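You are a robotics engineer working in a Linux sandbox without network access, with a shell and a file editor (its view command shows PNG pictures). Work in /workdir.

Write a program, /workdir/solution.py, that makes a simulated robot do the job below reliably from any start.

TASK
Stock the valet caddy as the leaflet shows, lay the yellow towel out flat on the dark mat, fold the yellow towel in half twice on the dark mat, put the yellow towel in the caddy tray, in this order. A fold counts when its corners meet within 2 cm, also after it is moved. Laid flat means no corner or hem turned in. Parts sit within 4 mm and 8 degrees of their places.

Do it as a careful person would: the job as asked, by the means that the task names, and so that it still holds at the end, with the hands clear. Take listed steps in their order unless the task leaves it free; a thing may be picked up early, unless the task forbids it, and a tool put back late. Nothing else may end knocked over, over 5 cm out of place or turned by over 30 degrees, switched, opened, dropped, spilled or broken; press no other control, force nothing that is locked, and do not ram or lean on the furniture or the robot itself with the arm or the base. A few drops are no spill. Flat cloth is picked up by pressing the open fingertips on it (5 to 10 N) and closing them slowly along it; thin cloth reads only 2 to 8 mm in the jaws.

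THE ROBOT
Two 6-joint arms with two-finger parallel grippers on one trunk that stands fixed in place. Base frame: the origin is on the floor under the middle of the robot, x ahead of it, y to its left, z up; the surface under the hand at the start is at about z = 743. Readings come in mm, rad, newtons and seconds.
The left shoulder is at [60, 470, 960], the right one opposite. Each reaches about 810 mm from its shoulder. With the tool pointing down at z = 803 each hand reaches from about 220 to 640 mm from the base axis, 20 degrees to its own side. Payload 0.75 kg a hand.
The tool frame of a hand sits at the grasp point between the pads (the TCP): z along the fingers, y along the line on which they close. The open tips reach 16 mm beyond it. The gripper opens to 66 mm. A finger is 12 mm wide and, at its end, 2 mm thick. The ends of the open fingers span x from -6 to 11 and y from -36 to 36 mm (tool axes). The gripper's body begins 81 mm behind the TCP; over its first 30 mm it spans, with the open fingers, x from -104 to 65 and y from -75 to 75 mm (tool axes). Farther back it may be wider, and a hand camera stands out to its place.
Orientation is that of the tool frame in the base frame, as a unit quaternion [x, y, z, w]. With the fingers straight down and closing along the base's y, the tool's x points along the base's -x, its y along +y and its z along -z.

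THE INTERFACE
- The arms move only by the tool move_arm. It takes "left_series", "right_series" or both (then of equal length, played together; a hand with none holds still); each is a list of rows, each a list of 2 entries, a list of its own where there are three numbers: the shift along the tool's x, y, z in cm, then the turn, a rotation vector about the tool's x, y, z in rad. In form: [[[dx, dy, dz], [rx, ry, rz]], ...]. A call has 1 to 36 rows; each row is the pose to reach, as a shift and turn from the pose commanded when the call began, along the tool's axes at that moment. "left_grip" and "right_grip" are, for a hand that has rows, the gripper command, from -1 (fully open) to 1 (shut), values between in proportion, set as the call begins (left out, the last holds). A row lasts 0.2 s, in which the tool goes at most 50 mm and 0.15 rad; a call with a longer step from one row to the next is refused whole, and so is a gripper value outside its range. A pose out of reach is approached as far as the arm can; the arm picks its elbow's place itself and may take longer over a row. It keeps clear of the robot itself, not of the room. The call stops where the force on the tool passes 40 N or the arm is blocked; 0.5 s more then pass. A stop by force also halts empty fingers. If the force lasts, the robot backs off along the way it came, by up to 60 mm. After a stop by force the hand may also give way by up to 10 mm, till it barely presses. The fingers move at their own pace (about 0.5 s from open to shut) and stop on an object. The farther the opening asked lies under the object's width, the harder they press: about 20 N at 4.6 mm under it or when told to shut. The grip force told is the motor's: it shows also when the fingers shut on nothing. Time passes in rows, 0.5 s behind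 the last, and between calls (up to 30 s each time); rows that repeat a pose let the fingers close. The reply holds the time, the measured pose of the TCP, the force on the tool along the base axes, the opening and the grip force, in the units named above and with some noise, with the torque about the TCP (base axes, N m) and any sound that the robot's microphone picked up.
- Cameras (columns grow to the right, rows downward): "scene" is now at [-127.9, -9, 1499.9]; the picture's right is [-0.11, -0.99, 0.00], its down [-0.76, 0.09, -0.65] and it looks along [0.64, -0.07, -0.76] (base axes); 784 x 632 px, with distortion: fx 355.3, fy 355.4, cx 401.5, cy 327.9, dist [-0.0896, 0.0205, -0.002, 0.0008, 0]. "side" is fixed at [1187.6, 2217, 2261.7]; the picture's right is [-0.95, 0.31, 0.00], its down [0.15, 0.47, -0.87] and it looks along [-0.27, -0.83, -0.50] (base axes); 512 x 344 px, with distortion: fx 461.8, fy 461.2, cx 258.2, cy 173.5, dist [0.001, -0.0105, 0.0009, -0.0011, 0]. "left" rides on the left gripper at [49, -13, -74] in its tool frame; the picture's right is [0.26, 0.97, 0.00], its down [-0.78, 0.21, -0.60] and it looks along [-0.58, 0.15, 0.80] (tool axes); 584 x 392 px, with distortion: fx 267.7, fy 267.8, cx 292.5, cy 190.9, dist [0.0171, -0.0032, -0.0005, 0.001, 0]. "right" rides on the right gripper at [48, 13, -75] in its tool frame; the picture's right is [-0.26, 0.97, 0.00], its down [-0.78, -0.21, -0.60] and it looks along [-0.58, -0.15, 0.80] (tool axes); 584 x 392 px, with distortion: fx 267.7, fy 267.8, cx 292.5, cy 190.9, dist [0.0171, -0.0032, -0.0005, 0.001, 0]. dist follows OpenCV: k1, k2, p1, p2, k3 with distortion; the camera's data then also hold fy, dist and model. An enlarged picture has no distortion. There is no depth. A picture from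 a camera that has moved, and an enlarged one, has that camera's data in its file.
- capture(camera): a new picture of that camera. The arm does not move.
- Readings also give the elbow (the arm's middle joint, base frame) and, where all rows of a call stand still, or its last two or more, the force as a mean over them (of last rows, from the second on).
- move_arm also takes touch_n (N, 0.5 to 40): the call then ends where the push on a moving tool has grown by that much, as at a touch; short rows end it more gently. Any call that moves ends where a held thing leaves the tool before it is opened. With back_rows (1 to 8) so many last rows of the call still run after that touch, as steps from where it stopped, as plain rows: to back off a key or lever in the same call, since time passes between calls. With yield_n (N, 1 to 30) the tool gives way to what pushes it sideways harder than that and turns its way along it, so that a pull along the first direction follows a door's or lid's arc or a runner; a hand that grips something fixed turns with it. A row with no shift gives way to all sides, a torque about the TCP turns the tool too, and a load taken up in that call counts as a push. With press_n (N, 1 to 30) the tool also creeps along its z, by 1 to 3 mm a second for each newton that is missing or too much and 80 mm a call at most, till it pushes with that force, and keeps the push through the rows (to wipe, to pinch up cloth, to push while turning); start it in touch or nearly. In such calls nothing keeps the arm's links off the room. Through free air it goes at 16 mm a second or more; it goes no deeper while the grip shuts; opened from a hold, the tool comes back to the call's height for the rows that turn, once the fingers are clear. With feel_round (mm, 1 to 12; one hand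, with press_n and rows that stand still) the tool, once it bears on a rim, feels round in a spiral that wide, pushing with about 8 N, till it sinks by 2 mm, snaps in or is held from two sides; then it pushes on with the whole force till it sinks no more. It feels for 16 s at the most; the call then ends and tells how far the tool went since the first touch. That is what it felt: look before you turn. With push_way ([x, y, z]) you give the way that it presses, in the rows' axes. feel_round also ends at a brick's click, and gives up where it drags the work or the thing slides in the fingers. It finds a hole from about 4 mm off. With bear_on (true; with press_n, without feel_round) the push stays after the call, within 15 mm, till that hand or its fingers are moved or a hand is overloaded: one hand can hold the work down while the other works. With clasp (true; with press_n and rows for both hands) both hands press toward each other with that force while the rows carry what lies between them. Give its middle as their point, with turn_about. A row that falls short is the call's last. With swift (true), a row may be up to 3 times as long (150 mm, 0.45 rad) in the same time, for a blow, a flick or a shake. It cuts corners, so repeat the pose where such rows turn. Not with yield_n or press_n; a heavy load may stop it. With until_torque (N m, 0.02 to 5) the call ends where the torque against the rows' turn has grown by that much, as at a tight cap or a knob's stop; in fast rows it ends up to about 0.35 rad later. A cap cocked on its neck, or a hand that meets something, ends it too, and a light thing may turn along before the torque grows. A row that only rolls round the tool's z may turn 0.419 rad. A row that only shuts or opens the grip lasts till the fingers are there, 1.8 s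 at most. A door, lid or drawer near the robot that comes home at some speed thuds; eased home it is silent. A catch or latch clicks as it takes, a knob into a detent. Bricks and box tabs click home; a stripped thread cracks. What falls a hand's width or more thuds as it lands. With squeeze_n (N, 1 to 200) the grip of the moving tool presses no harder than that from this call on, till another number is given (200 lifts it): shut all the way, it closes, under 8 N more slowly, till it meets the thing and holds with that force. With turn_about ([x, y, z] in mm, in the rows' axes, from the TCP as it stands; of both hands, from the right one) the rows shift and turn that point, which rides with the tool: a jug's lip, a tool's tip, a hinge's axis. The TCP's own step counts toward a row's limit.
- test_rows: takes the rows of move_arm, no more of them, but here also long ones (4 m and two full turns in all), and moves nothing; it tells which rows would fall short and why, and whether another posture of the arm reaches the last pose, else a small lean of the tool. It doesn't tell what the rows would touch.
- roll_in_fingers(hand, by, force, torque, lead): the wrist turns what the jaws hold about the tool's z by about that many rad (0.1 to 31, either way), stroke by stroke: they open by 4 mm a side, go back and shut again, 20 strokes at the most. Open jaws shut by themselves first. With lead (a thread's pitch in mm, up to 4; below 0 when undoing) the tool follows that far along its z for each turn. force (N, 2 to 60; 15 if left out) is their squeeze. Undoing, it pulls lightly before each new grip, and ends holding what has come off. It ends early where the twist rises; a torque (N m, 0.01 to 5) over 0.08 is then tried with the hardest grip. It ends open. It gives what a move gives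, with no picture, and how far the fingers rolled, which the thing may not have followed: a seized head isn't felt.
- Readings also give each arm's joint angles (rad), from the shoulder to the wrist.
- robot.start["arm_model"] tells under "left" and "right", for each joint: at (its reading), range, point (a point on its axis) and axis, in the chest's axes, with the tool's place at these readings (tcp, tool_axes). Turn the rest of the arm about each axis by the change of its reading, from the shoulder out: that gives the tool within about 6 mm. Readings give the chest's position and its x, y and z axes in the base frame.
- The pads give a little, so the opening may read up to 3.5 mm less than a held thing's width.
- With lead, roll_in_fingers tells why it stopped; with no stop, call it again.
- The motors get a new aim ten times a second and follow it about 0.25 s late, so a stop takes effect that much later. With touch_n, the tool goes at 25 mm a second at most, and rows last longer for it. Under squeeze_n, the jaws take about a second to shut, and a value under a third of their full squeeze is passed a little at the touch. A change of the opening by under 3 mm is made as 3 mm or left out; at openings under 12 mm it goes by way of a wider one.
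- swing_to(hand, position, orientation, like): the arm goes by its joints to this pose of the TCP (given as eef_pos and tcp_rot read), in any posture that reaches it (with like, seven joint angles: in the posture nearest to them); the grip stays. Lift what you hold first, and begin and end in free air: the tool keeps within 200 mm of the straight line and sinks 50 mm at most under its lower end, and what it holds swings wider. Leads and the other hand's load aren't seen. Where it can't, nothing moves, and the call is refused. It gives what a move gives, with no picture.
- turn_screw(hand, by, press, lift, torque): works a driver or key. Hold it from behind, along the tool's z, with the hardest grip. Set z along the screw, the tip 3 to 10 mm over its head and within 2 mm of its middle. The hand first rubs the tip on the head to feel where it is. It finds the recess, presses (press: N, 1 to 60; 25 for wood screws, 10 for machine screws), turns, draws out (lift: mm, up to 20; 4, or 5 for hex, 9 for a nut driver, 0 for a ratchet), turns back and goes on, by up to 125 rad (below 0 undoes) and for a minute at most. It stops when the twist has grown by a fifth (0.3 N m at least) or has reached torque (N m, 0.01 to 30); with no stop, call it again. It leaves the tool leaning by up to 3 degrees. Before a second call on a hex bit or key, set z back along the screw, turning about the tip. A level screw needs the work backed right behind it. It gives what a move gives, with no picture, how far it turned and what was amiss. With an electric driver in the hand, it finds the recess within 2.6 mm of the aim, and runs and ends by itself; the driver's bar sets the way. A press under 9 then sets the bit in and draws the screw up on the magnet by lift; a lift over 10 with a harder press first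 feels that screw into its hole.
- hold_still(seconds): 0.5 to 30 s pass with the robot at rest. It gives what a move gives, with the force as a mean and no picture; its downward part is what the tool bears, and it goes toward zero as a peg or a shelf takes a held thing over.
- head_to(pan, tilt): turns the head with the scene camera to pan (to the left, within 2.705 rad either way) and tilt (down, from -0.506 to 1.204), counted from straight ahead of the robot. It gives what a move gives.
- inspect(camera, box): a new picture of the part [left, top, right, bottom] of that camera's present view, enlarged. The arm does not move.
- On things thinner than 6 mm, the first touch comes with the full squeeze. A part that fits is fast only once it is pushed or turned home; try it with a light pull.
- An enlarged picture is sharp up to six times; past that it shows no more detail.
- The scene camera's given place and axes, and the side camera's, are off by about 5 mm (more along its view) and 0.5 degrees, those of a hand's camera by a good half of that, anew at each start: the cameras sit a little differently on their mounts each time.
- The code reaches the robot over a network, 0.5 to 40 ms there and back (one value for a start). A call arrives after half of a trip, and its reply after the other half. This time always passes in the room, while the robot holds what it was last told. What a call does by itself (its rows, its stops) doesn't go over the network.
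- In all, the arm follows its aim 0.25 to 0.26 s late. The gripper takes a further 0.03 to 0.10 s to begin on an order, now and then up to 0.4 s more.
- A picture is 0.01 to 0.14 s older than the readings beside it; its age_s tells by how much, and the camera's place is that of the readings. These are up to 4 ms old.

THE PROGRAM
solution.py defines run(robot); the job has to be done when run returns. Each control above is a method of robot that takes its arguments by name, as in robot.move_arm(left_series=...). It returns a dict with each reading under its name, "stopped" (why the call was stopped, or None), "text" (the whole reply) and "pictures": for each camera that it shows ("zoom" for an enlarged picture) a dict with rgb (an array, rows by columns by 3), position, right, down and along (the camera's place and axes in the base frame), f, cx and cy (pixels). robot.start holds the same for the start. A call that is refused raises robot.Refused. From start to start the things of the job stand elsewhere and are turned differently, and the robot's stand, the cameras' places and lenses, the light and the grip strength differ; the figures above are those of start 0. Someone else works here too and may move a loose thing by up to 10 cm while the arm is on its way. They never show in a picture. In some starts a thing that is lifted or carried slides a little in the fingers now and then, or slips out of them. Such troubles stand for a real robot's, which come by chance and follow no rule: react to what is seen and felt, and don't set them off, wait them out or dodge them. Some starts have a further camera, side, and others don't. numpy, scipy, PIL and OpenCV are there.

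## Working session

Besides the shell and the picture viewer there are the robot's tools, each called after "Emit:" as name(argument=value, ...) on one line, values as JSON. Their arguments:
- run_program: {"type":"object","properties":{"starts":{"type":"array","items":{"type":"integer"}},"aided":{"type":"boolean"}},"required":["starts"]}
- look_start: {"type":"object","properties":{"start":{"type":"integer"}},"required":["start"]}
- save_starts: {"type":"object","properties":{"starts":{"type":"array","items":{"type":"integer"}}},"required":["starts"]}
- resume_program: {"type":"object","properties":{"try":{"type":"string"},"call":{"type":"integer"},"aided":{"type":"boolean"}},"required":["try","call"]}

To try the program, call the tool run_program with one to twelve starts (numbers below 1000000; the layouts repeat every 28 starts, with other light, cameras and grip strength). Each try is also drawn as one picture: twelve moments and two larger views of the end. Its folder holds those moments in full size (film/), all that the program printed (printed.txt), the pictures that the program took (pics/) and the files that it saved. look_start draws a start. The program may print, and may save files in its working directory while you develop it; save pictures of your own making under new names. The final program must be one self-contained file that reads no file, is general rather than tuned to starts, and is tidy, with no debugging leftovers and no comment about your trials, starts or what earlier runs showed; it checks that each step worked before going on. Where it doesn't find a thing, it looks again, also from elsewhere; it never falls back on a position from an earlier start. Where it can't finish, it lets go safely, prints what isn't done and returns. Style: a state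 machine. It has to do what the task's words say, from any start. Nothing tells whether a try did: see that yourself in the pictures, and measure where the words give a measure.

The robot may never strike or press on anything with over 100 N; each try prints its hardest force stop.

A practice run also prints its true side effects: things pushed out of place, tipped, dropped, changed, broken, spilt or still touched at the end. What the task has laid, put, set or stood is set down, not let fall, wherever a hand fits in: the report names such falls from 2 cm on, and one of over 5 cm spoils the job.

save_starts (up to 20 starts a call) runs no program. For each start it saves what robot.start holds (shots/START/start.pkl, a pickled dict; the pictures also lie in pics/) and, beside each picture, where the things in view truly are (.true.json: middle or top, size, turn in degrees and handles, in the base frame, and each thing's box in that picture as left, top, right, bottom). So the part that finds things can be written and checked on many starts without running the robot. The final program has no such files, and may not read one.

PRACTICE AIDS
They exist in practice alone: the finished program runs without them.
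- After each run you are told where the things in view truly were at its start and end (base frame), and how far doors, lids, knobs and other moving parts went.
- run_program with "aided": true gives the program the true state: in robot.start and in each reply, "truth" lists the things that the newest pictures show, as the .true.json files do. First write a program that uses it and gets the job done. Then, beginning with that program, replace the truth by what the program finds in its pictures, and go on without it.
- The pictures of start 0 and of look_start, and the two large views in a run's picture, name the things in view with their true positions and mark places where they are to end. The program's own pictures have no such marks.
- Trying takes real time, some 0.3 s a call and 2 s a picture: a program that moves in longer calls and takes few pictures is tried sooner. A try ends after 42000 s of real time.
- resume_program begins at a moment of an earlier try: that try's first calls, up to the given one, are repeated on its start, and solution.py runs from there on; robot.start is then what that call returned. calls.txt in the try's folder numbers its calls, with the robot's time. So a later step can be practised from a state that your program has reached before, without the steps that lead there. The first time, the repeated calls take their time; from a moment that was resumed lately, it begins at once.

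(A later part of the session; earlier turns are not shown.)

Emit:
run_program(starts=[566,567,568,569,570,571,572,573,574,575,576,577], aided=false)

```text
start 566: the program ran to its end; ended at 1876 s after 1009 calls; force stops 0; side effects: none; picture: runs/153_start566/film.png
truly, at the start (base frame, mm): valet caddy middle [467.0, -399.0, 760.0], turned -69.0 degrees; glass cleaner bottle middle [425.0, 508.0, 800.0], turned -137.0 degrees; wax bottle middle [380.0, 303.0, 800.0], turned -114.0 degrees; wheel cleaner bottle middle [337.0, 534.0, 800.0], turned 111.0 degrees; touch-up paint stick middle [298.0, 329.0, 782.0], turned 84.0 degrees; lacquer stick middle [251.0, 454.0, 782.0], turned -164.0 degrees; door seal stick middle [250.0, 288.0, 782.0], turned 157.0 degrees; lock oil stick middle [332.0, 416.0, 782.0], turned 85.0 degrees; yellow towel middle [593.0, 409.0, 760.0], its own corners [[589.0, 421.0, 743.0], [666.0, 361.0, 750.0], [615.0, 404.0, 771.0], [452.0, 466.0, 741.0]], 27% lying open; dark mat top [435.0, 40.0, 743.0], turned -90.0 degrees; caddy tray top [411.0, -420.0, 744.0], turned -69.0 degrees; valet leaflet middle [758.0, -6.0, 873.0], turned -88.0 degrees
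truly, at the end (base frame, mm): valet caddy middle [467.0, -399.0, 760.0], turned -69.0 degrees; glass cleaner bottle middle [562.0, -292.0, 808.0], turned -61.0 degrees; wax bottle middle [586.0, -354.0, 808.0], turned 159.0 degrees; wheel cleaner bottle middle [610.0, -418.0, 808.0], turned 52.0 degrees; touch-up paint stick middle [504.0, -304.0, 790.0], turned 24.0 degrees; lacquer stick middle [522.0, -352.0, 790.0], turned 155.0 degrees; door seal stick middle [538.0, -399.0, 790.0], turned 164.0 degrees; lock oil stick middle [557.0, -446.0, 790.0], turned 32.0 degrees; yellow towel middle [436.0, -5.0, 746.0], its own corners [[287.0, 119.0, 744.0], [282.0, -153.0, 758.0], [593.0, -161.0, 748.0], [579.0, 140.0, 755.0]], 95% lying open; dark mat top [435.0, 40.0, 743.0], turned -90.0 degrees; caddy tray top [411.0, -420.0, 744.0], turned -69.0 degrees
CHECK_FOLDS: the folded towel's corners do not meet
DOUBLE: the towel is not held by a corner
STRETCH: the hands would meet
DOUBLE: the towel is not held by a corner
DRAW_OUT: the fingers did not catch the towel
Not done: lay the towel out flat; fold it twice; put it in the tray

start 567: the program ran to its end; ended at 1131 s after 668 calls; force stops 0; side effects: none; picture: runs/153_start567/film.png
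truly, at the start (base frame, mm): valet caddy middle [491.0, -479.0, 760.0], turned -83.0 degrees; glass cleaner bottle middle [484.0, 398.0, 800.0], turned 154.0 degrees; wax bottle middle [370.0, 147.0, 800.0], turned -99.0 degrees; wheel cleaner bottle middle [388.0, 262.0, 800.0], turned -90.0 degrees; touch-up paint stick middle [312.0, 276.0, 782.0], turned -94.0 degrees; lacquer stick middle [289.0, 210.0, 782.0], turned -128.0 degrees; door seal stick middle [415.0, 381.0, 782.0], turned 9.0 degrees; lock oil stick middle [308.0, 348.0, 782.0], turned 55.0 degrees; yellow towel middle [589.0, 223.0, 756.0], its own corners [[570.0, 248.0, 741.0], [676.0, 176.0, 758.0], [661.0, 144.0, 747.0], [441.0, 284.0, 741.0]], 34% lying open; dark mat top [485.0, -110.0, 743.0], turned -90.0 degrees; caddy tray top [432.0, -486.0, 744.0], turned -83.0 degrees
truly, at the end (base frame, mm): valet caddy middle [491.0, -479.0, 760.0], turned -83.0 degrees; glass cleaner bottle middle [608.0, -396.0, 808.0], turned -11.0 degrees; wax bottle middle [616.0, -464.0, 808.0], turned -176.0 degrees; wheel cleaner bottle middle [625.0, -530.0, 808.0], turned -121.0 degrees; touch-up paint stick middle [549.0, -394.0, 790.0], turned 152.0 degrees; lacquer stick middle [556.0, -446.0, 790.0], turned -171.0 degrees; door seal stick middle [562.0, -496.0, 790.0], turned -89.0 degrees; lock oil stick middle [568.0, -546.0, 790.0], turned -44.0 degrees; yellow towel middle [430.0, -477.0, 750.0], its own corners [[351.0, -430.0, 763.0], [343.0, -441.0, 745.0], [339.0, -418.0, 745.0], [342.0, -421.0, 748.0]], 25% lying open; dark mat top [485.0, -110.0, 743.0], turned -90.0 degrees; caddy tray top [432.0, -486.0, 744.0], turned -83.0 degrees

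start 568: the program ran to its end; ended at 1909 s after 1052 calls; force stops 0; side effects: none; picture: runs/153_start568/film.png
truly, at the start (base frame, mm): valet caddy middle [418.0, -484.0, 760.0], turned 16.0 degrees; glass cleaner bottle middle [352.0, 355.0, 800.0], turned -101.0 degrees; wax bottle middle [267.0, 320.0, 800.0], turned 60.0 degrees; wheel cleaner bottle middle [342.0, 247.0, 800.0], turned -127.0 degrees; touch-up paint stick middle [411.0, 451.0, 782.0], turned -54.0 degrees; lacquer stick middle [260.0, 202.0, 782.0], turned -94.0 degrees; door seal stick middle [275.0, 434.0, 782.0], turned -127.0 degrees; lock oil stick middle [251.0, 258.0, 782.0], turned -72.0 degrees; yellow towel middle [545.0, 288.0, 758.0], its own corners [[516.0, 324.0, 747.0], [651.0, 238.0, 764.0], [570.0, 306.0, 780.0], [425.0, 338.0, 741.0]], 27% lying open; dark mat top [435.0, -60.0, 743.0], turned -90.0 degrees; caddy tray top [434.0, -541.0, 744.0], turned 16.0 degrees
truly, at the end (base frame, mm): valet caddy middle [418.0, -484.0, 760.0], turned 16.0 degrees; glass cleaner bottle middle [317.0, -382.0, 808.0], turned 174.0 degrees; wax bottle middle [382.0, -362.0, 808.0], turned 64.0 degrees; wheel cleaner bottle middle [449.0, -344.0, 808.0], turned -113.0 degrees; touch-up paint stick middle [325.0, -439.0, 790.0], turned -116.0 degrees; lacquer stick middle [375.0, -426.0, 790.0], turned -48.0 degrees; door seal stick middle [423.0, -411.0, 790.0], turned -138.0 degrees; lock oil stick middle [472.0, -398.0, 790.0], turned -5.0 degrees; yellow towel middle [433.0, -548.0, 751.0], its own corners [[387.0, -649.0, 750.0], [392.0, -645.0, 749.0], [397.0, -645.0, 748.0], [383.0, -630.0, 745.0]], 25% lying open; dark mat top [435.0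, -60.0, 743.0], turned -90.0 degrees; caddy tray top [435.0, -541.0, 744.0], turned 16.0 degrees
CHECK_FOLDS: the folded towel's corners do not meet
DOUBLE: the towel is not held by a corner
DRAW_OUT: the fingers did not catch the towel
DOUBLE: the towel is not where it was laid
DRAW_OUT: the fingers did not catch the towel
DOUBLE: the towel is not where it was laid

start 569: the program ran to its end; ended at 1093 s after 659 calls; force stops 0; side effects: none; picture: runs/153_start569/film.png
truly, at the start (base frame, mm): valet caddy middle [474.0, -373.0, 760.0], turned -56.0 degrees; glass cleaner bottle middle [313.0, 474.0, 800.0], turned -174.0 degrees; wax bottle middle [374.0, 313.0, 800.0], turned -97.0 degrees; wheel cleaner bottle middle [336.0, 559.0, 800.0], turned -101.0 degrees; touch-up paint stick middle [274.0, 347.0, 782.0], turned -16.0 degrees; lacquer stick middle [297.0, 295.0, 782.0], turned -86.0 degrees; door seal stick middle [486.0, 538.0, 782.0], turned -131.0 degrees; lock oil stick middle [337.0, 399.0, 782.0], turned 142.0 degrees; yellow towel middle [581.0, 369.0, 763.0], its own corners [[580.0, 399.0, 741.0], [660.0, 349.0, 741.0], [656.0, 371.0, 770.0], [440.0, 388.0, 743.0]], 24% lying open; dark mat top [435.0, 40.0, 743.0], turned -90.0 degrees; caddy tray top [425.0, -406.0, 744.0], turned -56.0 degrees
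truly, at the end (base frame, mm): valet caddy middle [474.0, -373.0, 760.0], turned -56.0 degrees; glass cleaner bottle middle [540.0, -245.0, 808.0], turned -18.0 degrees; wax bottle middle [578.0, -301.0, 808.0], turned -178.0 degrees; wheel cleaner bottle middle [618.0, -358.0, 808.0], turned -150.0 degrees; touch-up paint stick middle [487.0, -271.0, 790.0], turned -147.0 degrees; lacquer stick middle [516.0, -314.0, 790.0], turned -119.0 degrees; door seal stick middle [544.0, -355.0, 790.0], turned 135.0 degrees; lock oil stick middle [573.0, -397.0, 790.0], turned 66.0 degrees; yellow towel middle [432.0, -412.0, 752.0], its own corners [[335.0, -409.0, 759.0], [334.0, -416.0, 745.0], [333.0, -417.0, 747.0], [333.0, -413.0, 755.0]], 22% lying open; dark mat top [435.0, 40.0, 743.0], turned -90.0 degrees; caddy tray top [425.0, -406.0, 744.0], turned -56.0 degrees

start 570: the program ran to its end; ended at 1839 s after 1027 calls; force stops 0; side effects: none; picture: runs/153_start570/film.png
truly, at the start (base frame, mm): valet caddy middle [502.0, -479.0, 760.0], turned -169.0 degrees; glass cleaner bottle middle [393.0, 438.0, 800.0], turned -73.0 degrees; wax bottle middle [359.0, 197.0, 800.0], turned -104.0 degrees; wheel cleaner bottle middle [327.0, 273.0, 800.0], turned -110.0 degrees; touch-up paint stick middle [303.0, 379.0, 782.0], turned -118.0 degrees; lacquer stick middle [279.0, 164.0, 782.0], turned 142.0 degrees; door seal stick middle [555.0, 165.0, 782.0], turned 46.0 degrees; lock oil stick middle [241.0, 288.0, 782.0], turned -48.0 degrees; yellow towel middle [543.0, 358.0, 758.0], its own corners [[552.0, 365.0, 742.0], [621.0, 284.0, 762.0], [581.0, 283.0, 757.0], [409.0, 425.0, 741.0]], 30% lying open; dark mat top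 [435.0, -60.0, 743.0], turned -90.0 degrees; caddy tray top [491.0, -421.0, 744.0], turned -169.0 degrees
truly, at the end (base frame, mm): valet caddy middle [502.0, -479.0, 760.0], turned -169.0 degrees; glass cleaner bottle middle [592.0, -591.0, 808.0], turned 26.0 degrees; wax bottle middle [527.0, -604.0, 808.0], turned 35.0 degrees; wheel cleaner bottle middle [460.0, -617.0, 808.0], turned 148.0 degrees; touch-up paint stick middle [590.0, -532.0, 790.0], turned 11.0 degrees; lacquer stick middle [540.0, -542.0, 790.0], turned -4.0 degrees; door seal stick middle [490.0, -551.0, 790.0], turned -125.0 degrees; lock oil stick middle [440.0, -561.0, 790.0], turned -164.0 degrees; yellow towel middle [435.0, -38.0, 746.0], its own corners [[589.0, 119.0, 749.0], [308.0, 94.0, 772.0], [278.0, -192.0, 755.0], [587.0, -189.0, 755.0]], 95% lying open; dark mat top [435.0, -60.0, 743.0], turned -90.0 degrees; caddy tray top [492.0, -421.0, 744.0], turned -169.0 degrees
FIND_PARTS: not all parts are to be seen
FOLD_AGAIN: the fingers did not catch both layers of the towel's end
MATCH_AGAIN: the towel does not lie folded in the tray
MATCH_AGAIN: the towel does not lie folded in the tray
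MATCH_AGAIN: the towel does not lie folded in the tray
Not done: lay the towel out flat; fold it twice; put it in the tray

start 571: the program ran to its end; ended at 2214 s after 1221 calls; force stops 0; side effects: none; picture: runs/153_start571/film.png
truly, at the start (base frame, mm): valet caddy middle [420.0, -424.0, 760.0], turned 2.0 degrees; glass cleaner bottle middle [310.0, 481.0, 800.0], turned 83.0 degrees; wax bottle middle [337.0, 301.0, 800.0], turned -98.0 degrees; wheel cleaner bottle middle [327.0, 362.0, 800.0], turned -5.0 degrees; touch-up paint stick middle [391.0, 547.0, 782.0], turned -110.0 degrees; lacquer stick middle [249.0, 292.0, 782.0], turned 141.0 degrees; door seal stick middle [284.0, 423.0, 782.0], turned -159.0 degrees; lock oil stick middle [241.0, 368.0, 782.0], turned 156.0 degrees; yellow towel middle [559.0, 409.0, 760.0], its own corners [[542.0, 449.0, 748.0], [644.0, 395.0, 741.0], [564.0, 388.0, 791.0], [449.0, 488.0, 741.0]], 27% lying open; dark mat top [435.0, 40.0, 743.0], turned -90.0 degrees; caddy tray top [422.0, -483.0, 744.0], turned 2.0 degrees
truly, at the end (base frame, mm): valet caddy middle [420.0, -424.0, 760.0], turned 2.0 degrees; glass cleaner bottle middle [346.0, -300.0, 808.0], turned -52.0 degrees; wax bottle middle [415.0, -298.0, 808.0], turned 97.0 degrees; wheel cleaner bottle middle [483.0, -295.0, 808.0], turned 41.0 degrees; touch-up paint stick middle [340.0, -358.0, 790.0], turned 155.0 degrees; lacquer stick middle [393.0, -357.0, 790.0], turned -170.0 degrees; door seal stick middle [442.0, -355.0, 790.0], turned 177.0 degrees; lock oil stick middle [494.0, -353.0, 790.0], turned -144.0 degrees; yellow towel middle [424.0, -482.0, 750.0], its own corners [[351.0, -561.0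, 748.0], [355.0, -564.0, 751.0], [349.0, -546.0, 752.0], [357.0, -556.0, 748.0]], 25% lying open; dark mat top [435.0, 40.0, 743.0], turned -90.0 degrees; caddy tray top [422.0, -483.0, 744.0], turned 2.0 degrees
CHECK_FOLDS: the folded towel's corners do not meet
DOUBLE: the towel is not held by a corner

start 572: the program ran to its end; ended at 1094 s after 652 calls; force stops 0; side effects: none; picture: runs/153_start572/film.png
truly, at the start (base frame, mm): valet caddy middle [402.0, -473.0, 760.0], turned -39.0 degrees; glass cleaner bottle middle [254.0, 250.0, 800.0], turned -56.0 degrees; wax bottle middle [371.0, 210.0, 800.0], turned -97.0 degrees; wheel cleaner bottle middle [263.0, 426.0, 800.0], turned 154.0 degrees; touch-up paint stick middle [235.0, 361.0, 782.0], turned 161.0 degrees; lacquer stick middle [261.0, 180.0, 782.0], turned 65.0 degrees; door seal stick middle [488.0, 434.0, 782.0], turned -55.0 degrees; lock oil stick middle [323.0, 308.0, 782.0], turned 12.0 degrees; yellow towel middle [526.0, 283.0, 758.0], its own corners [[506.0, 312.0, 742.0], [609.0, 226.0, 760.0], [596.0, 243.0, 778.0], [374.0, 334.0, 741.0]], 30% lying open; dark mat top [435.0, -60.0, 743.0], turned -90.0 degrees; caddy tray top [365.0, -519.0, 744.0], turned -39.0 degrees
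truly, at the end (base frame, mm): valet caddy middle [402.0, -473.0, 760.0], turned -39.0 degrees; glass cleaner bottle middle [428.0, -332.0, 808.0], turned -99.0 degrees; wax bottle middle [482.0, -374.0, 808.0], turned -177.0 degrees; wheel cleaner bottle middle [534.0, -416.0, 808.0], turned -150.0 degrees; touch-up paint stick middle [385.0, -372.0, 790.0], turned 135.0 degrees; lacquer stick middle [425.0, -403.0, 790.0], turned 56.0 degrees; door seal stick middle [465.0, -435.0, 790.0], turned -127.0 degrees; lock oil stick middle [505.0, -468.0, 790.0], turned -30.0 degrees; yellow towel middle [364.0, -522.0, 749.0], its own corners [[263.0, -530.0, 760.0], [256.0, -522.0, 745.0], [253.0, -529.0, 745.0], [264.0, -533.0, 750.0]], 27% lying open; dark mat top [435.0, -60.0, 743.0], turned -90.0 degrees; caddy tray top [365.0, -519.0, 744.0], turned -39.0 degrees

start 573: the program ran to its end; ended at 2198 s after 1188 calls; force stops 1, the hardest at 40 N; side effects: none; picture: runs/153_start573/film.png
truly, at the start (base frame, mm): valet caddy middle [350.0, -482.0, 760.0], turned 6.0 degrees; glass cleaner bottle middle [272.0, 342.0, 800.0], turned -94.0 degrees; wax bottle middle [360.0, 210.0, 800.0], turned 155.0 degrees; wheel cleaner bottle middle [410.0, 448.0, 800.0], turned 47.0 degrees; touch-up paint stick middle [240.0, 403.0, 782.0], turned 166.0 degrees; lacquer stick middle [335.0, 344.0, 782.0], turned -30.0 degrees; door seal stick middle [299.0, 216.0, 782.0], turned 44.0 degrees; lock oil stick middle [335.0, 411.0, 782.0], turned 80.0 degrees; yellow towel middle [571.0, 299.0, 755.0], its own corners [[570.0, 306.0, 741.0], [650.0, 271.0, 741.0], [536.0, 232.0, 763.0], [431.0, 387.0, 741.0]], 31% lying open;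 dark mat top [435.0, -60.0, 743.0], turned -90.0 degrees; caddy tray top [356.0, -541.0, 744.0], turned 6.0 degrees
truly, at the end (base frame, mm): valet caddy middle [350.0, -482.0, 760.0], turned 6.0 degrees; glass cleaner bottle middle [268.0, -364.0, 808.0], turned -177.0 degrees; wax bottle middle [336.0, -357.0, 808.0], turned 85.0 degrees; wheel cleaner bottle middle [404.0, -348.0, 808.0], turned 85.0 degrees; touch-up paint stick middle [266.0, -423.0, 790.0], turned 178.0 degrees; lacquer stick middle [318.0, -416.0, 790.0], turned -30.0 degrees; door seal stick middle [368.0, -411.0, 790.0], turned 65.0 degrees; lock oil stick middle [418.0, -407.0, 790.0], turned 110.0 degrees; yellow towel middle [363.0, -84.0, 752.0], its own corners [[442.0, -159.0, 765.0], [409.0, -118.0, 761.0], [440.0, -152.0, 748.0], [438.0, -156.0, 744.0]], 26% lying open; dark mat top [435.0, -60.0, 743.0], turned -90.0 degrees; caddy tray top [356.0, -541.0, 744.0], turned 6.0 degrees
CHECK_FOLDS: the folded towel's corners do not meet
DOUBLE: the towel is not where it was laid
DOUBLE: the towel is not where it was laid
DOUBLE: the towel is not where it was laid
DOUBLE: the towel is not where it was laid
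MATCH_ONCE: a corner of the towel is turned in
CHECK_FOLDS: the folded towel's corners do not meet
Not done: lay the towel out flat; fold it twice; put it in the tray

start 574: the program ran to its end; ended at 1780 s after 973 calls; force stops 0; side effects: none; picture: runs/153_start574/film.png
truly, at the start (base frame, mm): valet caddy middle [414.0, -460.0, 760.0], turned -73.0 degrees; glass cleaner bottle middle [428.0, 404.0, 800.0], turned -103.0 degrees; wax bottle middle [344.0, 228.0, 800.0], turned 115.0 degrees; wheel cleaner bottle middle [250.0, 239.0, 800.0], turned -167.0 degrees; touch-up paint stick middle [261.0, 337.0, 782.0], turned 158.0 degrees; lacquer stick middle [334.0, 360.0, 782.0], turned -31.0 degrees; door seal stick middle [306.0, 414.0, 782.0], turned -161.0 degrees; lock oil stick middle [285.0, 473.0, 782.0], turned 140.0 degrees; yellow towel middle [582.0, 275.0, 757.0], its own corners [[589.0, 294.0, 741.0], [655.0, 225.0, 747.0], [639.0, 211.0, 776.0], [449.0, 342.0, 742.0]], 29% lying open; dark mat top [435.0, -60.0, 743.0], turned -90.0 degrees; caddy tray top [357.0, -477.0, 744.0], turned -73.0 degrees
truly, at the end (base frame, mm): valet caddy middle [414.0, -460.0, 760.0], turned -73.0 degrees; glass cleaner bottle middle [515.0, -357.0, 808.0], turned 100.0 degrees; wax bottle middle [536.0, -422.0, 808.0], turned 132.0 degrees; wheel cleaner bottle middle [557.0, -488.0, 808.0], turned -133.0 degrees; touch-up paint stick middle [457.0, -367.0, 790.0], turned 77.0 degrees; lacquer stick middle [471.0, -415.0, 790.0], turned -74.0 degrees; door seal stick middle [487.0, -465.0, 790.0], turned 160.0 degrees; lock oil stick middle [502.0, -512.0, 790.0], turned 74.0 degrees; yellow towel middle [353.0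, -482.0, 750.0], its own corners [[257.0, -438.0, 760.0], [259.0, -436.0, 747.0], [264.0, -438.0, 747.0], [262.0, -437.0, 745.0]], 25% lying open; dark mat top [435.0, -60.0, 743.0], turned -90.0 degrees; caddy tray top [357.0, -477.0, 744.0], turned -73.0 degrees
CHECK_FOLDS: the folded towel's corners do not meet
DOUBLE: the towel is not where it was laid
DOUBLE: the towel is not held by a corner
DOUBLE: the towel is out of reach
TAKE_SECOND: no second corner of the towel stands out

start 575: the program ran to its end; ended at 1092 s after 646 calls; force stops 0; side effects: none; picture: runs/153_start575/film.png
truly, at the start (base frame, mm): valet caddy middle [440.0, -464.0, 760.0], turned 68.0 degrees; glass cleaner bottle middle [493.0, 423.0, 800.0], turned -175.0 degrees; wax bottle middle [258.0, 208.0, 800.0], turned -178.0 degrees; wheel cleaner bottle middle [324.0, 286.0, 800.0], turned -118.0 degrees; touch-up paint stick middle [380.0, 418.0, 782.0], turned 24.0 degrees; lacquer stick middle [352.0, 176.0, 782.0], turned 148.0 degrees; door seal stick middle [249.0, 396.0, 782.0], turned -96.0 degrees; lock oil stick middle [246.0, 268.0, 782.0], turned 90.0 degrees; yellow towel middle [501.0, 288.0, 758.0], its own corners [[481.0, 318.0, 742.0], [577.0, 223.0, 762.0], [555.0, 215.0, 769.0], [373.0, 364.0, 741.0]], 31% lying open; dark mat top [435.0, -60.0, 743.0], turned -90.0 degrees; caddy tray top [494.0, -486.0, 744.0], turned 68.0 degrees
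truly, at the end (base frame, mm): valet caddy middle [440.0, -464.0, 760.0], turned 68.0 degrees; glass cleaner bottle middle [296.0, -479.0, 808.0], turned 108.0 degrees; wax bottle middle [322.0, -415.0, 808.0], turned 145.0 degrees; wheel cleaner bottle middle [348.0, -352.0, 808.0], turned 54.0 degrees; touch-up paint stick middle [347.0, -510.0, 790.0], turned -165.0 degrees; lacquer stick middle [366.0, -461.0, 790.0], turned -143.0 degrees; door seal stick middle [386.0, -416.0, 790.0], turned -170.0 degrees; lock oil stick middle [404.0, -367.0, 790.0], turned -154.0 degrees; yellow towel middle [499.0, -486.0, 749.0], its own corners [[536.0, -585.0, 754.0], [538.0, -578.0, 745.0], [543.0, -584.0, 746.0], [545.0, -585.0, 752.0]], 26% lying open; dark mat top [435.0, -60.0, 743.0], turned -90.0 degrees; caddy tray top [495.0, -486.0, 744.0], turned 68.0 degrees

start 576: the program ran to its end; ended at 1048 s after 623 calls; force stops 0; side effects: none; picture: runs/153_start576/film.png
truly, at the start (base frame, mm): valet caddy middle [397.0, -395.0, 760.0], turned 7.0 degrees; glass cleaner bottle middle [378.0, 518.0, 800.0], turned -16.0 degrees; wax bottle middle [248.0, 299.0, 800.0], turned -114.0 degrees; wheel cleaner bottle middle [346.0, 345.0, 800.0], turned -91.0 degrees; touch-up paint stick middle [412.0, 302.0, 782.0], turned -93.0 degrees; lacquer stick middle [311.0, 466.0, 782.0], turned -4.0 degrees; door seal stick middle [314.0, 421.0, 782.0], turned 164.0 degrees; lock oil stick middle [254.0, 441.0, 782.0], turned 134.0 degrees; yellow towel middle [534.0, 409.0, 758.0], its own corners [[505.0, 413.0, 741.0], [608.0, 319.0, 742.0], [596.0, 358.0, 744.0], [392.0, 442.0, 741.0]], 28% lying open; dark mat top [435.0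, 40.0, 743.0], turned -90.0 degrees; caddy tray top [404.0, -454.0, 744.0], turned 7.0 degrees
truly, at the end (base frame, mm): valet caddy middle [397.0, -395.0, 760.0], turned 7.0 degrees; glass cleaner bottle middle [315.0, -277.0, 808.0], turned -113.0 degrees; wax bottle middle [381.0, -268.0, 808.0], turned -156.0 degrees; wheel cleaner bottle middle [449.0, -261.0, 808.0], turned -37.0 degrees; touch-up paint stick middle [313.0, -337.0, 790.0], turned -113.0 degrees; lacquer stick middle [363.0, -331.0, 790.0], turned 143.0 degrees; door seal stick middle [415.0, -324.0, 790.0], turned 19.0 degrees; lock oil stick middle [464.0, -318.0, 790.0], turned 150.0 degrees; yellow towel middle [416.0, -457.0, 749.0], its own corners [[356.0, -539.0, 754.0], [358.0, -542.0, 745.0], [366.0, -552.0, 746.0], [362.0, -550.0, 748.0]], 25% lying open; dark mat top [435.0, 40.0, 743.0], turned -90.0 degrees; caddy tray top [405.0, -454.0, 744.0], turned 7.0 degrees

start 577: the program ran to its end; ended at 1153 s after 693 calls; force stops 0; side effects: none; picture: runs/153_start577/film.png
truly, at the start (base frame, mm): valet caddy middle [453.0, -480.0, 760.0], turned -100.0 degrees; glass cleaner bottle middle [253.0, 433.0, 800.0], turned 38.0 degrees; wax bottle middle [250.0, 359.0, 800.0], turned 89.0 degrees; wheel cleaner bottle middle [430.0, 433.0, 800.0], turned -74.0 degrees; touch-up paint stick middle [369.0, 198.0, 782.0], turned -107.0 degrees; lacquer stick middle [274.0, 184.0, 782.0], turned 33.0 degrees; door seal stick middle [527.0, 176.0, 782.0], turned -173.0 degrees; lock oil stick middle [335.0, 396.0, 782.0], turned -161.0 degrees; yellow towel middle [501.0, 288.0, 758.0], its own corners [[481.0, 318.0, 742.0], [577.0, 223.0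, 762.0], [555.0, 215.0, 769.0], [373.0, 364.0, 741.0]], 31% lying open; dark mat top [435.0, -60.0, 743.0], turned -90.0 degrees; caddy tray top [395.0, -471.0, 744.0], turned -100.0 degrees
truly, at the end (base frame, mm): valet caddy middle [453.0, -480.0, 760.0], turned -100.0 degrees; glass cleaner bottle middle [589.0, -434.0, 808.0], turned -151.0 degrees; wax bottle middle [579.0, -501.0, 808.0], turned -116.0 degrees; wheel cleaner bottle middle [566.0, -568.0, 808.0], turned -146.0 degrees; touch-up paint stick middle [533.0, -417.0, 790.0], turned 115.0 degrees; lacquer stick middle [525.0, -466.0, 790.0], turned -48.0 degrees; door seal stick middle [517.0, -517.0, 790.0], turned 110.0 degrees; lock oil stick middle [508.0, -567.0, 790.0], turned 116.0 degrees; yellow towel middle [402.0, -469.0, 750.0], its own corners [[332.0, -402.0, 755.0], [344.0, -385.0, 745.0], [333.0, -386.0, 745.0], [331.0, -387.0, 748.0]], 24% lying open; dark mat top [435.0, -60.0, 743.0], turned -90.0 degrees; caddy tray top [395.0, -471.0, 744.0], turned -100.0 degrees
```

```bash
cd /workdir; cp solution.py solution_153.txt; ls runs/153_start567; cat > /tmp/m.py <<'E'
import numpy as np,math
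D={566:([467,-399,-69],[[562,-292],[586,-354],[610,-418],[504,-304],[522,-352],[538,-399],[557,-446]],None),
567:([491,-479,-83],[[608,-396],[616,-464],[625,-530],[549,-394],[556,-446],[562,-496],[568,-546]],[[351,-430,763],[343,-441,745],[339,-418,745],[342,-421,748]]),
568:([418,-484,16],[[317,-382],[382,-362],[449,-344],[325,-439],[375,-426],[423,-411],[472,-398]],[[387,-649,750],[392,-645,749],[397,-645,748],[383,-630,745]]),
569:([474,-373,-56],[[540,-245],[578,-301],[618,-358],[487,-271],[516,-314],[544,-355],[573,-397]],[[335,-409,759],[334,-416,745],[333,-417,747],[333,-413,755]]),
570:([502,-479,-169],[[592,-591],[527,-604],[460,-617],[590,-532],[540,-542],[490,-551],[440,-561]],None),
571:([420,-424,2],[[346,-300],[415,-298],[483,-295],[340,-358],[393,-357],[442,-355],[494,-353]],[[351,-561,748],[355,-564,751],[349,-546,752],[357,-556,748]]),
572:([402,-473,-39],[[428,-332],[482,-374],[534,-416],[385,-372],[425,-403],[465,-435],[505,-468]],[[263,-530,760],[256,-522,745],[253,-529,745],[264,-533,750]]),
573:([350,-482,6],[[268,-364],[336,-357],[404,-348],[266,-423],[318,-416],[368,-411],[418,-407]],None),
574:([414,-460,-73],[[515,-357],[536,-422],[557,-488],[457,-367],[471,-415],[487,-465],[502,-512]],[[257,-438,760],[259,-436,747],[264,-438,747],[262,-437,745]]),
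575:([440,-464,68],[[296,-479],[322,-415],[348,-352],[347,-510],[366,-461],[386,-416],[404,-367]],[[536,-585,754],[538,-578,745],[543,-584,746],[545,-585,752]]),
576:([397,-395,7],[[315,-277],[381,-268],[449,-261],[313,-337],[363,-331],[415,-324],[464,-318]],[[356,-539,754],[358,-542,745],[366,-552,746],[362,-550,748]]),
577:([453,-480,-100],[[589,-434],[579,-501],[566,-568],[533,-417],[525,-466],[517,-517],[508,-567]],[[332,-402,755],[344,-385,745],[333,-386,745],[331,-387,748]])}
H=np.array([[x,126.5] for x in(-68,0,68)]+[[x,67.5] for x in(-76.5,-25.5,25.5,76.5)])
for n,(c,P,C) in D.items():
    a=math.radians(c[2]); R=np.array([[math.cos(a),-math.sin(a)],[math.sin(a),math.cos(a)]]); e=np.linalg.norm(np.array(P)-c[:2]-H@R.T,axis=1)
    s=''
    if C: C=np.array(C,float); d=C[:,None]-C; s='xy %.1f 3D %.1f'%(np.linalg.norm(d[...,:2],axis=-1).max(),np.linalg.norm(d,axis=-1).max())
    print(n,'parts max %.1f'%e.max(),s)
E
python3 /tmp/m.py
```

```text
calls.txt
film
film.png
pics
printed.txt
solution.py
566 parts max 2.2 
567 parts max 1.2 xy 23.3 3D 24.7
568 parts max 1.5 xy 20.5 3D 20.7
569 parts max 1.7 xy 8.2 3D 15.7
570 parts max 1.6 
571 parts max 1.7 xy 19.0 3D 19.0
572 parts max 1.7 xy 13.6 3D 18.4
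573 parts max 1.6 
574 parts max 2.1 xy 7.0 3D 15.8
575 parts max 2.3 xy 9.9 3D 12.1
576 parts max 1.6 xy 16.4 3D 18.2
577 parts max 2.0 xy 20.8 3D 23.1
```

View /workdir/runs/153_start569/film.png

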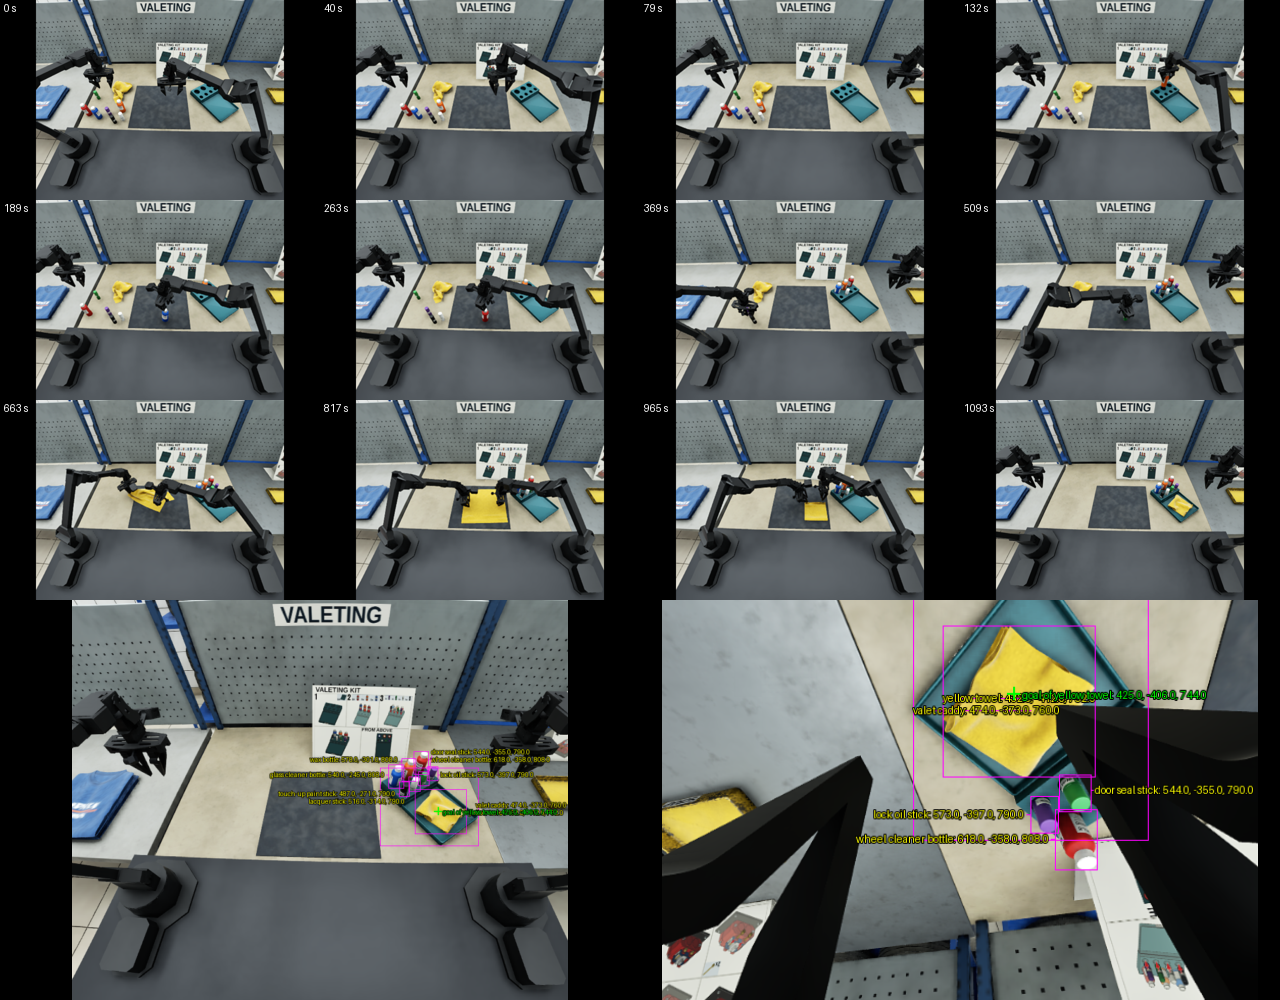

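```bash
cd /workdir; cmp solution.py solution_153.txt && echo same; wc -l solution.py; ls runs | grep '^153' ; ls src dev | head -100
```

```text
same
2681 solution.py
153_start566
153_start567
153_start568
153_start569
153_start570
153_start571
153_start572
153_start573
153_start574
153_start575
153_start576
153_start577
dev:
__pycache__
align.py
b.sh
build.py
common.py
delta_job.py.txt
design.py
dr.py
dry.py
dry2.py
dry3.py
e.py
edit.py
explib.py
f1.py
fe.py
fing.py
fitcal.py
fl.py
fric.py
g1.py
g2.py
hg.py
hg2.py
hooks.py
l.sh
lag.py
lag2.py
layouts.pkl
lib.py
lint.py
mko.py
mkres.py
mks.py
mkset.py
mock.py
plot.py
r.sh
rim.py
show.py
simm.py
sl.py
sq.py
st1.py
stiff.py
t.py
t1.py
t10.py
t11.py
t12.py
t13.py
t14.py
t15.py
t16.py
t17.py
t18.py
t2.py
t20.py
t21.py
t22.py
t23.py
t24.py
t25.py
t26.py
t27.py
t28.py
t3.py
t4.py
t5.py
t6.py
t7.py
t8.py
t9.py
t_black.py
t_black2.py
t_cal.py
t_hover.py
t_kit.py
t_seat.py
tl.py
tm.py
uv.py
v.sh
v1.py
v2.py
v3.py
v4.py
v5.py
v6.py
v7.py
v8.py
v9.py
vclose.py
vd.py
vd2.py
ve.py
ve2.py
ve3.py
vh.py
```

```bash
cd /workdir; cat src/95_run.py
```

```text
PATIENCE = 1800.0       # seconds after which a towel that does not lie flat is given up
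MOST_FAILURES = 6       # of any one state of the stocking
TASKS = {State.CHECK_STOCK: "stock the caddy", State.TURN_BACK: "lay the towel out flat",
         State.CHECK_FOLDS: "fold it twice", State.CHECK_TRAY: "put it in the tray"}       # by their last states
RESUMPTIONS = {State.MATCH_ONCE: State.MATCH_ONCE, State.FOLD_AGAIN: State.MATCH_ONCE,       # which keep the folds
               State.SMOOTH: State.CHECK_FOLDS, State.STOW: State.CHECK_FOLDS,
               State.MATCH_AGAIN: State.MATCH_AGAIN, State.CHECK_TRAY: State.MATCH_AGAIN}
SETBACKS = (Trouble, ValueError, IndexError, cv2.error)     # the others come of a picture that makes no sense


def after_setback(job, state):
    """The state with which to go on once one has failed; None if it is time to give up."""
    job.failures[state] += 1
    if state in RESUMPTIONS and job.failures[state] % 3:
        return RESUMPTIONS[state]
    if state >= State.FIND_TOWEL:
        return State.FIND_TOWEL if job.failures[state] < 10 * MOST_FAILURES else None
    if job.failures[state] >= MOST_FAILURES:
        return None
    return State.FIND_CADDY if state >= State.STAND_UP else state


def run(robot):
    job, state = Job(robot), State.CALIBRATE
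    while state is not State.DONE:
        watch(job, state)  # dev
        try:
            following = getattr(job, state.name.lower())()
        except SETBACKS as setback:
            print(f"{state.name}: {setback}")
            blame(setback)  # dev
            job.recover()
            following = after_setback(job, state)
        if following is None or (state is State.FIND_TOWEL and following < State.TURN_BACK and job.rig.time > PATIENCE):
            print("Not done:", "; ".join(task for last, task in TASKS.items() if last >= state))
            break
        state = following
    job.stand_clear()
```

```bash
cd /workdir; for d in runs/153_start*; do echo "$d $(stat -c %y $d/printed.txt | cut -c12-19) calls=$(wc -l < $d/calls.txt) last=$(tail -1 $d/calls.txt | cut -c1-60) pics=$(ls $d/pics 2>/dev/null | wc -l)"; done; ls runs/153_start569 runs/153_start569/film; for d in runs/153_start*; do echo "== $d"; cat $d/printed.txt | cut -c1-160 | head -30; done
```

```text
runs/153_start566 00:02:14 calls=1009 last=1009 1876.3 s move_arm pics=344
runs/153_start567 22:47:25 calls=668 last=668 1131.4 s move_arm pics=284
runs/153_start568 23:34:12 calls=1052 last=1052 1909.2 s move_arm pics=392
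runs/153_start569 22:47:49 calls=659 last=659 1093.0 s move_arm pics=274
runs/153_start570 00:01:29 calls=1027 last=1027 1839.0 s move_arm pics=378
runs/153_start571 23:32:43 calls=1221 last=1221 2213.9 s move_arm pics=400
runs/153_start572 22:47:26 calls=652 last=652 1093.5 s move_arm pics=276
runs/153_start573 00:19:51 calls=1188 last=1188 2197.9 s move_arm pics=400
runs/153_start574 23:36:52 calls=973 last=973 1780.0 s move_arm pics=354
runs/153_start575 22:47:26 calls=646 last=646 1091.5 s move_arm pics=278
runs/153_start576 22:47:26 calls=623 last=623 1047.7 s move_arm pics=266
runs/153_start577 22:47:47 calls=693 last=693 1153.3 s move_arm pics=294
runs/153_start569:
calls.txt
film
film.png
pics
printed.txt
solution.py

runs/153_start569/film:
00_0s.png
01_40s.png
02_79s.png
03_132s.png
04_189s.png
05_263s.png
06_369s.png
07_509s.png
08_663s.png
09_817s.png
10_965s.png
11_1093s.png
== runs/153_start566
CHECK_FOLDS: the folded towel's corners do not meet
DOUBLE: the towel is not held by a corner
STRETCH: the hands would meet
DOUBLE: the towel is not held by a corner
DRAW_OUT: the fingers did not catch the towel
Not done: lay the towel out flat; fold it twice; put it in the tray
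== runs/153_start567
== runs/153_start568
CHECK_FOLDS: the folded towel's corners do not meet
DOUBLE: the towel is not held by a corner
DRAW_OUT: the fingers did not catch the towel
DOUBLE: the towel is not where it was laid
DRAW_OUT: the fingers did not catch the towel
DOUBLE: the towel is not where it was laid
== runs/153_start569
== runs/153_start570
FIND_PARTS: not all parts are to be seen
FOLD_AGAIN: the fingers did not catch both layers of the towel's end
MATCH_AGAIN: the towel does not lie folded in the tray
MATCH_AGAIN: the towel does not lie folded in the tray
MATCH_AGAIN: the towel does not lie folded in the tray
Not done: lay the towel out flat; fold it twice; put it in the tray
== runs/153_start571
CHECK_FOLDS: the folded towel's corners do not meet
DOUBLE: the towel is not held by a corner
== runs/153_start572
== runs/153_start573
CHECK_FOLDS: the folded towel's corners do not meet
DOUBLE: the towel is not where it was laid
DOUBLE: the towel is not where it was laid
DOUBLE: the towel is not where it was laid
DOUBLE: the towel is not where it was laid
MATCH_ONCE: a corner of the towel is turned in
CHECK_FOLDS: the folded towel's corners do not meet
Not done: lay the towel out flat; fold it twice; put it in the tray
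== runs/153_start574
CHECK_FOLDS: the folded towel's corners do not meet
DOUBLE: the towel is not where it was laid
DOUBLE: the towel is not held by a corner
DOUBLE: the towel is out of reach
TAKE_SECOND: no second corner of the towel stands out
== runs/153_start575
== runs/153_start576
== runs/153_start577
```

```bash
cd /workdir; ls -ld --time-style=full-iso runs/14[5-9]* runs/15[0-2]* | awk '{print $6, substr($7,1,8), $9}'
```

```text
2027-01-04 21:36:32 runs/145_start433
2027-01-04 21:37:10 runs/146_start477
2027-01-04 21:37:10 runs/146_start479
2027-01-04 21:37:10 runs/146_start480
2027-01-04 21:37:10 runs/146_start481
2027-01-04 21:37:10 runs/146_start482
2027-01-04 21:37:10 runs/146_start485
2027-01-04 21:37:10 runs/146_start486
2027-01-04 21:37:10 runs/146_start489
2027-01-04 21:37:10 runs/146_start492
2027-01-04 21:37:10 runs/146_start495
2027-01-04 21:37:10 runs/146_start496
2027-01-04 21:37:10 runs/146_start501
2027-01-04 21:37:33 runs/147_start465
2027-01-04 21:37:33 runs/148_start505
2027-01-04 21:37:33 runs/148_start507
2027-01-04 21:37:33 runs/148_start508
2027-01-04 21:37:33 runs/148_start509
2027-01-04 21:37:33 runs/148_start511
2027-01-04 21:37:33 runs/148_start517
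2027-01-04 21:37:33 runs/148_start519
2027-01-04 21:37:33 runs/148_start521
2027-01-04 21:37:33 runs/148_start523
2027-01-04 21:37:33 runs/148_start525
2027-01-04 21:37:33 runs/148_start530
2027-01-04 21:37:33 runs/148_start531
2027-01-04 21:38:04 runs/149_start485
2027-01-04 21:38:04 runs/150_start532
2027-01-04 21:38:04 runs/150_start533
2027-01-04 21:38:04 runs/150_start534
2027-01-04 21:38:04 runs/150_start535
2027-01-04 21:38:04 runs/150_start536
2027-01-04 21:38:04 runs/150_start537
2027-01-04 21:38:04 runs/150_start538
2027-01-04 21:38:04 runs/150_start539
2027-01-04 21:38:04 runs/150_start540
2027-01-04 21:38:04 runs/150_start541
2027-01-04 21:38:04 runs/150_start542
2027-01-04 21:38:04 runs/150_start543
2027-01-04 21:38:39 runs/151_start544
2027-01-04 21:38:39 runs/151_start545
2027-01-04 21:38:39 runs/151_start546
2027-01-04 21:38:38 runs/151_start547
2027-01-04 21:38:39 runs/151_start548
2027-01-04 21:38:39 runs/151_start549
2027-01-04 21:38:39 runs/151_start550
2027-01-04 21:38:39 runs/151_start551
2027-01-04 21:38:38 runs/151_start552
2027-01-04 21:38:39 runs/151_start553
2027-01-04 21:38:39 runs/151_start554
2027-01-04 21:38:39 runs/151_start555
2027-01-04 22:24:28 runs/152_start547
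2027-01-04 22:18:14 runs/152_start552
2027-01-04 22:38:33 runs/152_start556
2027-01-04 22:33:34 runs/152_start557
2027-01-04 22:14:43 runs/152_start558
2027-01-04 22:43:01 runs/152_start559
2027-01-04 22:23:06 runs/152_start560
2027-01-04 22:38:11 runs/152_start561
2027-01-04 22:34:17 runs/152_start562
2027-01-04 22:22:34 runs/152_start563
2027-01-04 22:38:10 runs/152_start564
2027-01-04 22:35:10 runs/152_start565
```

```bash
cd /workdir; python3 - <<'E'
from PIL import Image, ImageDraw
import glob
ims=[]
for s in range(566,578):
    f=sorted(glob.glob(f'runs/153_start{s}/film/*.png'))[-1]
    im=Image.open(f).convert('RGB'); print(s,f,im.size)
    ims.append((s,im))
w,h=ims[0][1].size
W=480; H=int(h*W/w)
out=Image.new('RGB',(W*4,H*3))
for i,(s,im) in enumerate(ims):
    t=im.resize((W,H)); ImageDraw.Draw(t).text((5,5),str(s),fill=(255,0,0))
    out.paste(t,((i%4)*W,(i//4)*H))
out.save('/tmp/ends153.png')
print(Image.open('runs/153_start571/film.png').size)
E
```

```text
566 runs/153_start566/film/11_1876s.png (640, 400)
567 runs/153_start567/film/11_1131s.png (640, 400)
568 runs/153_start568/film/11_1909s.png (640, 400)
569 runs/153_start569/film/11_1093s.png (640, 400)
570 runs/153_start570/film/11_1839s.png (640, 400)
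571 runs/153_start571/film/11_2214s.png (640, 400)
572 runs/153_start572/film/11_1094s.png (640, 400)
573 runs/153_start573/film/11_2198s.png (640, 400)
574 runs/153_start574/film/11_1780s.png (640, 400)
575 runs/153_start575/film/11_1092s.png (640, 400)
576 runs/153_start576/film/11_1048s.png (640, 400)
577 runs/153_start577/film/11_1153s.png (640, 400)
(1280, 1000)
```

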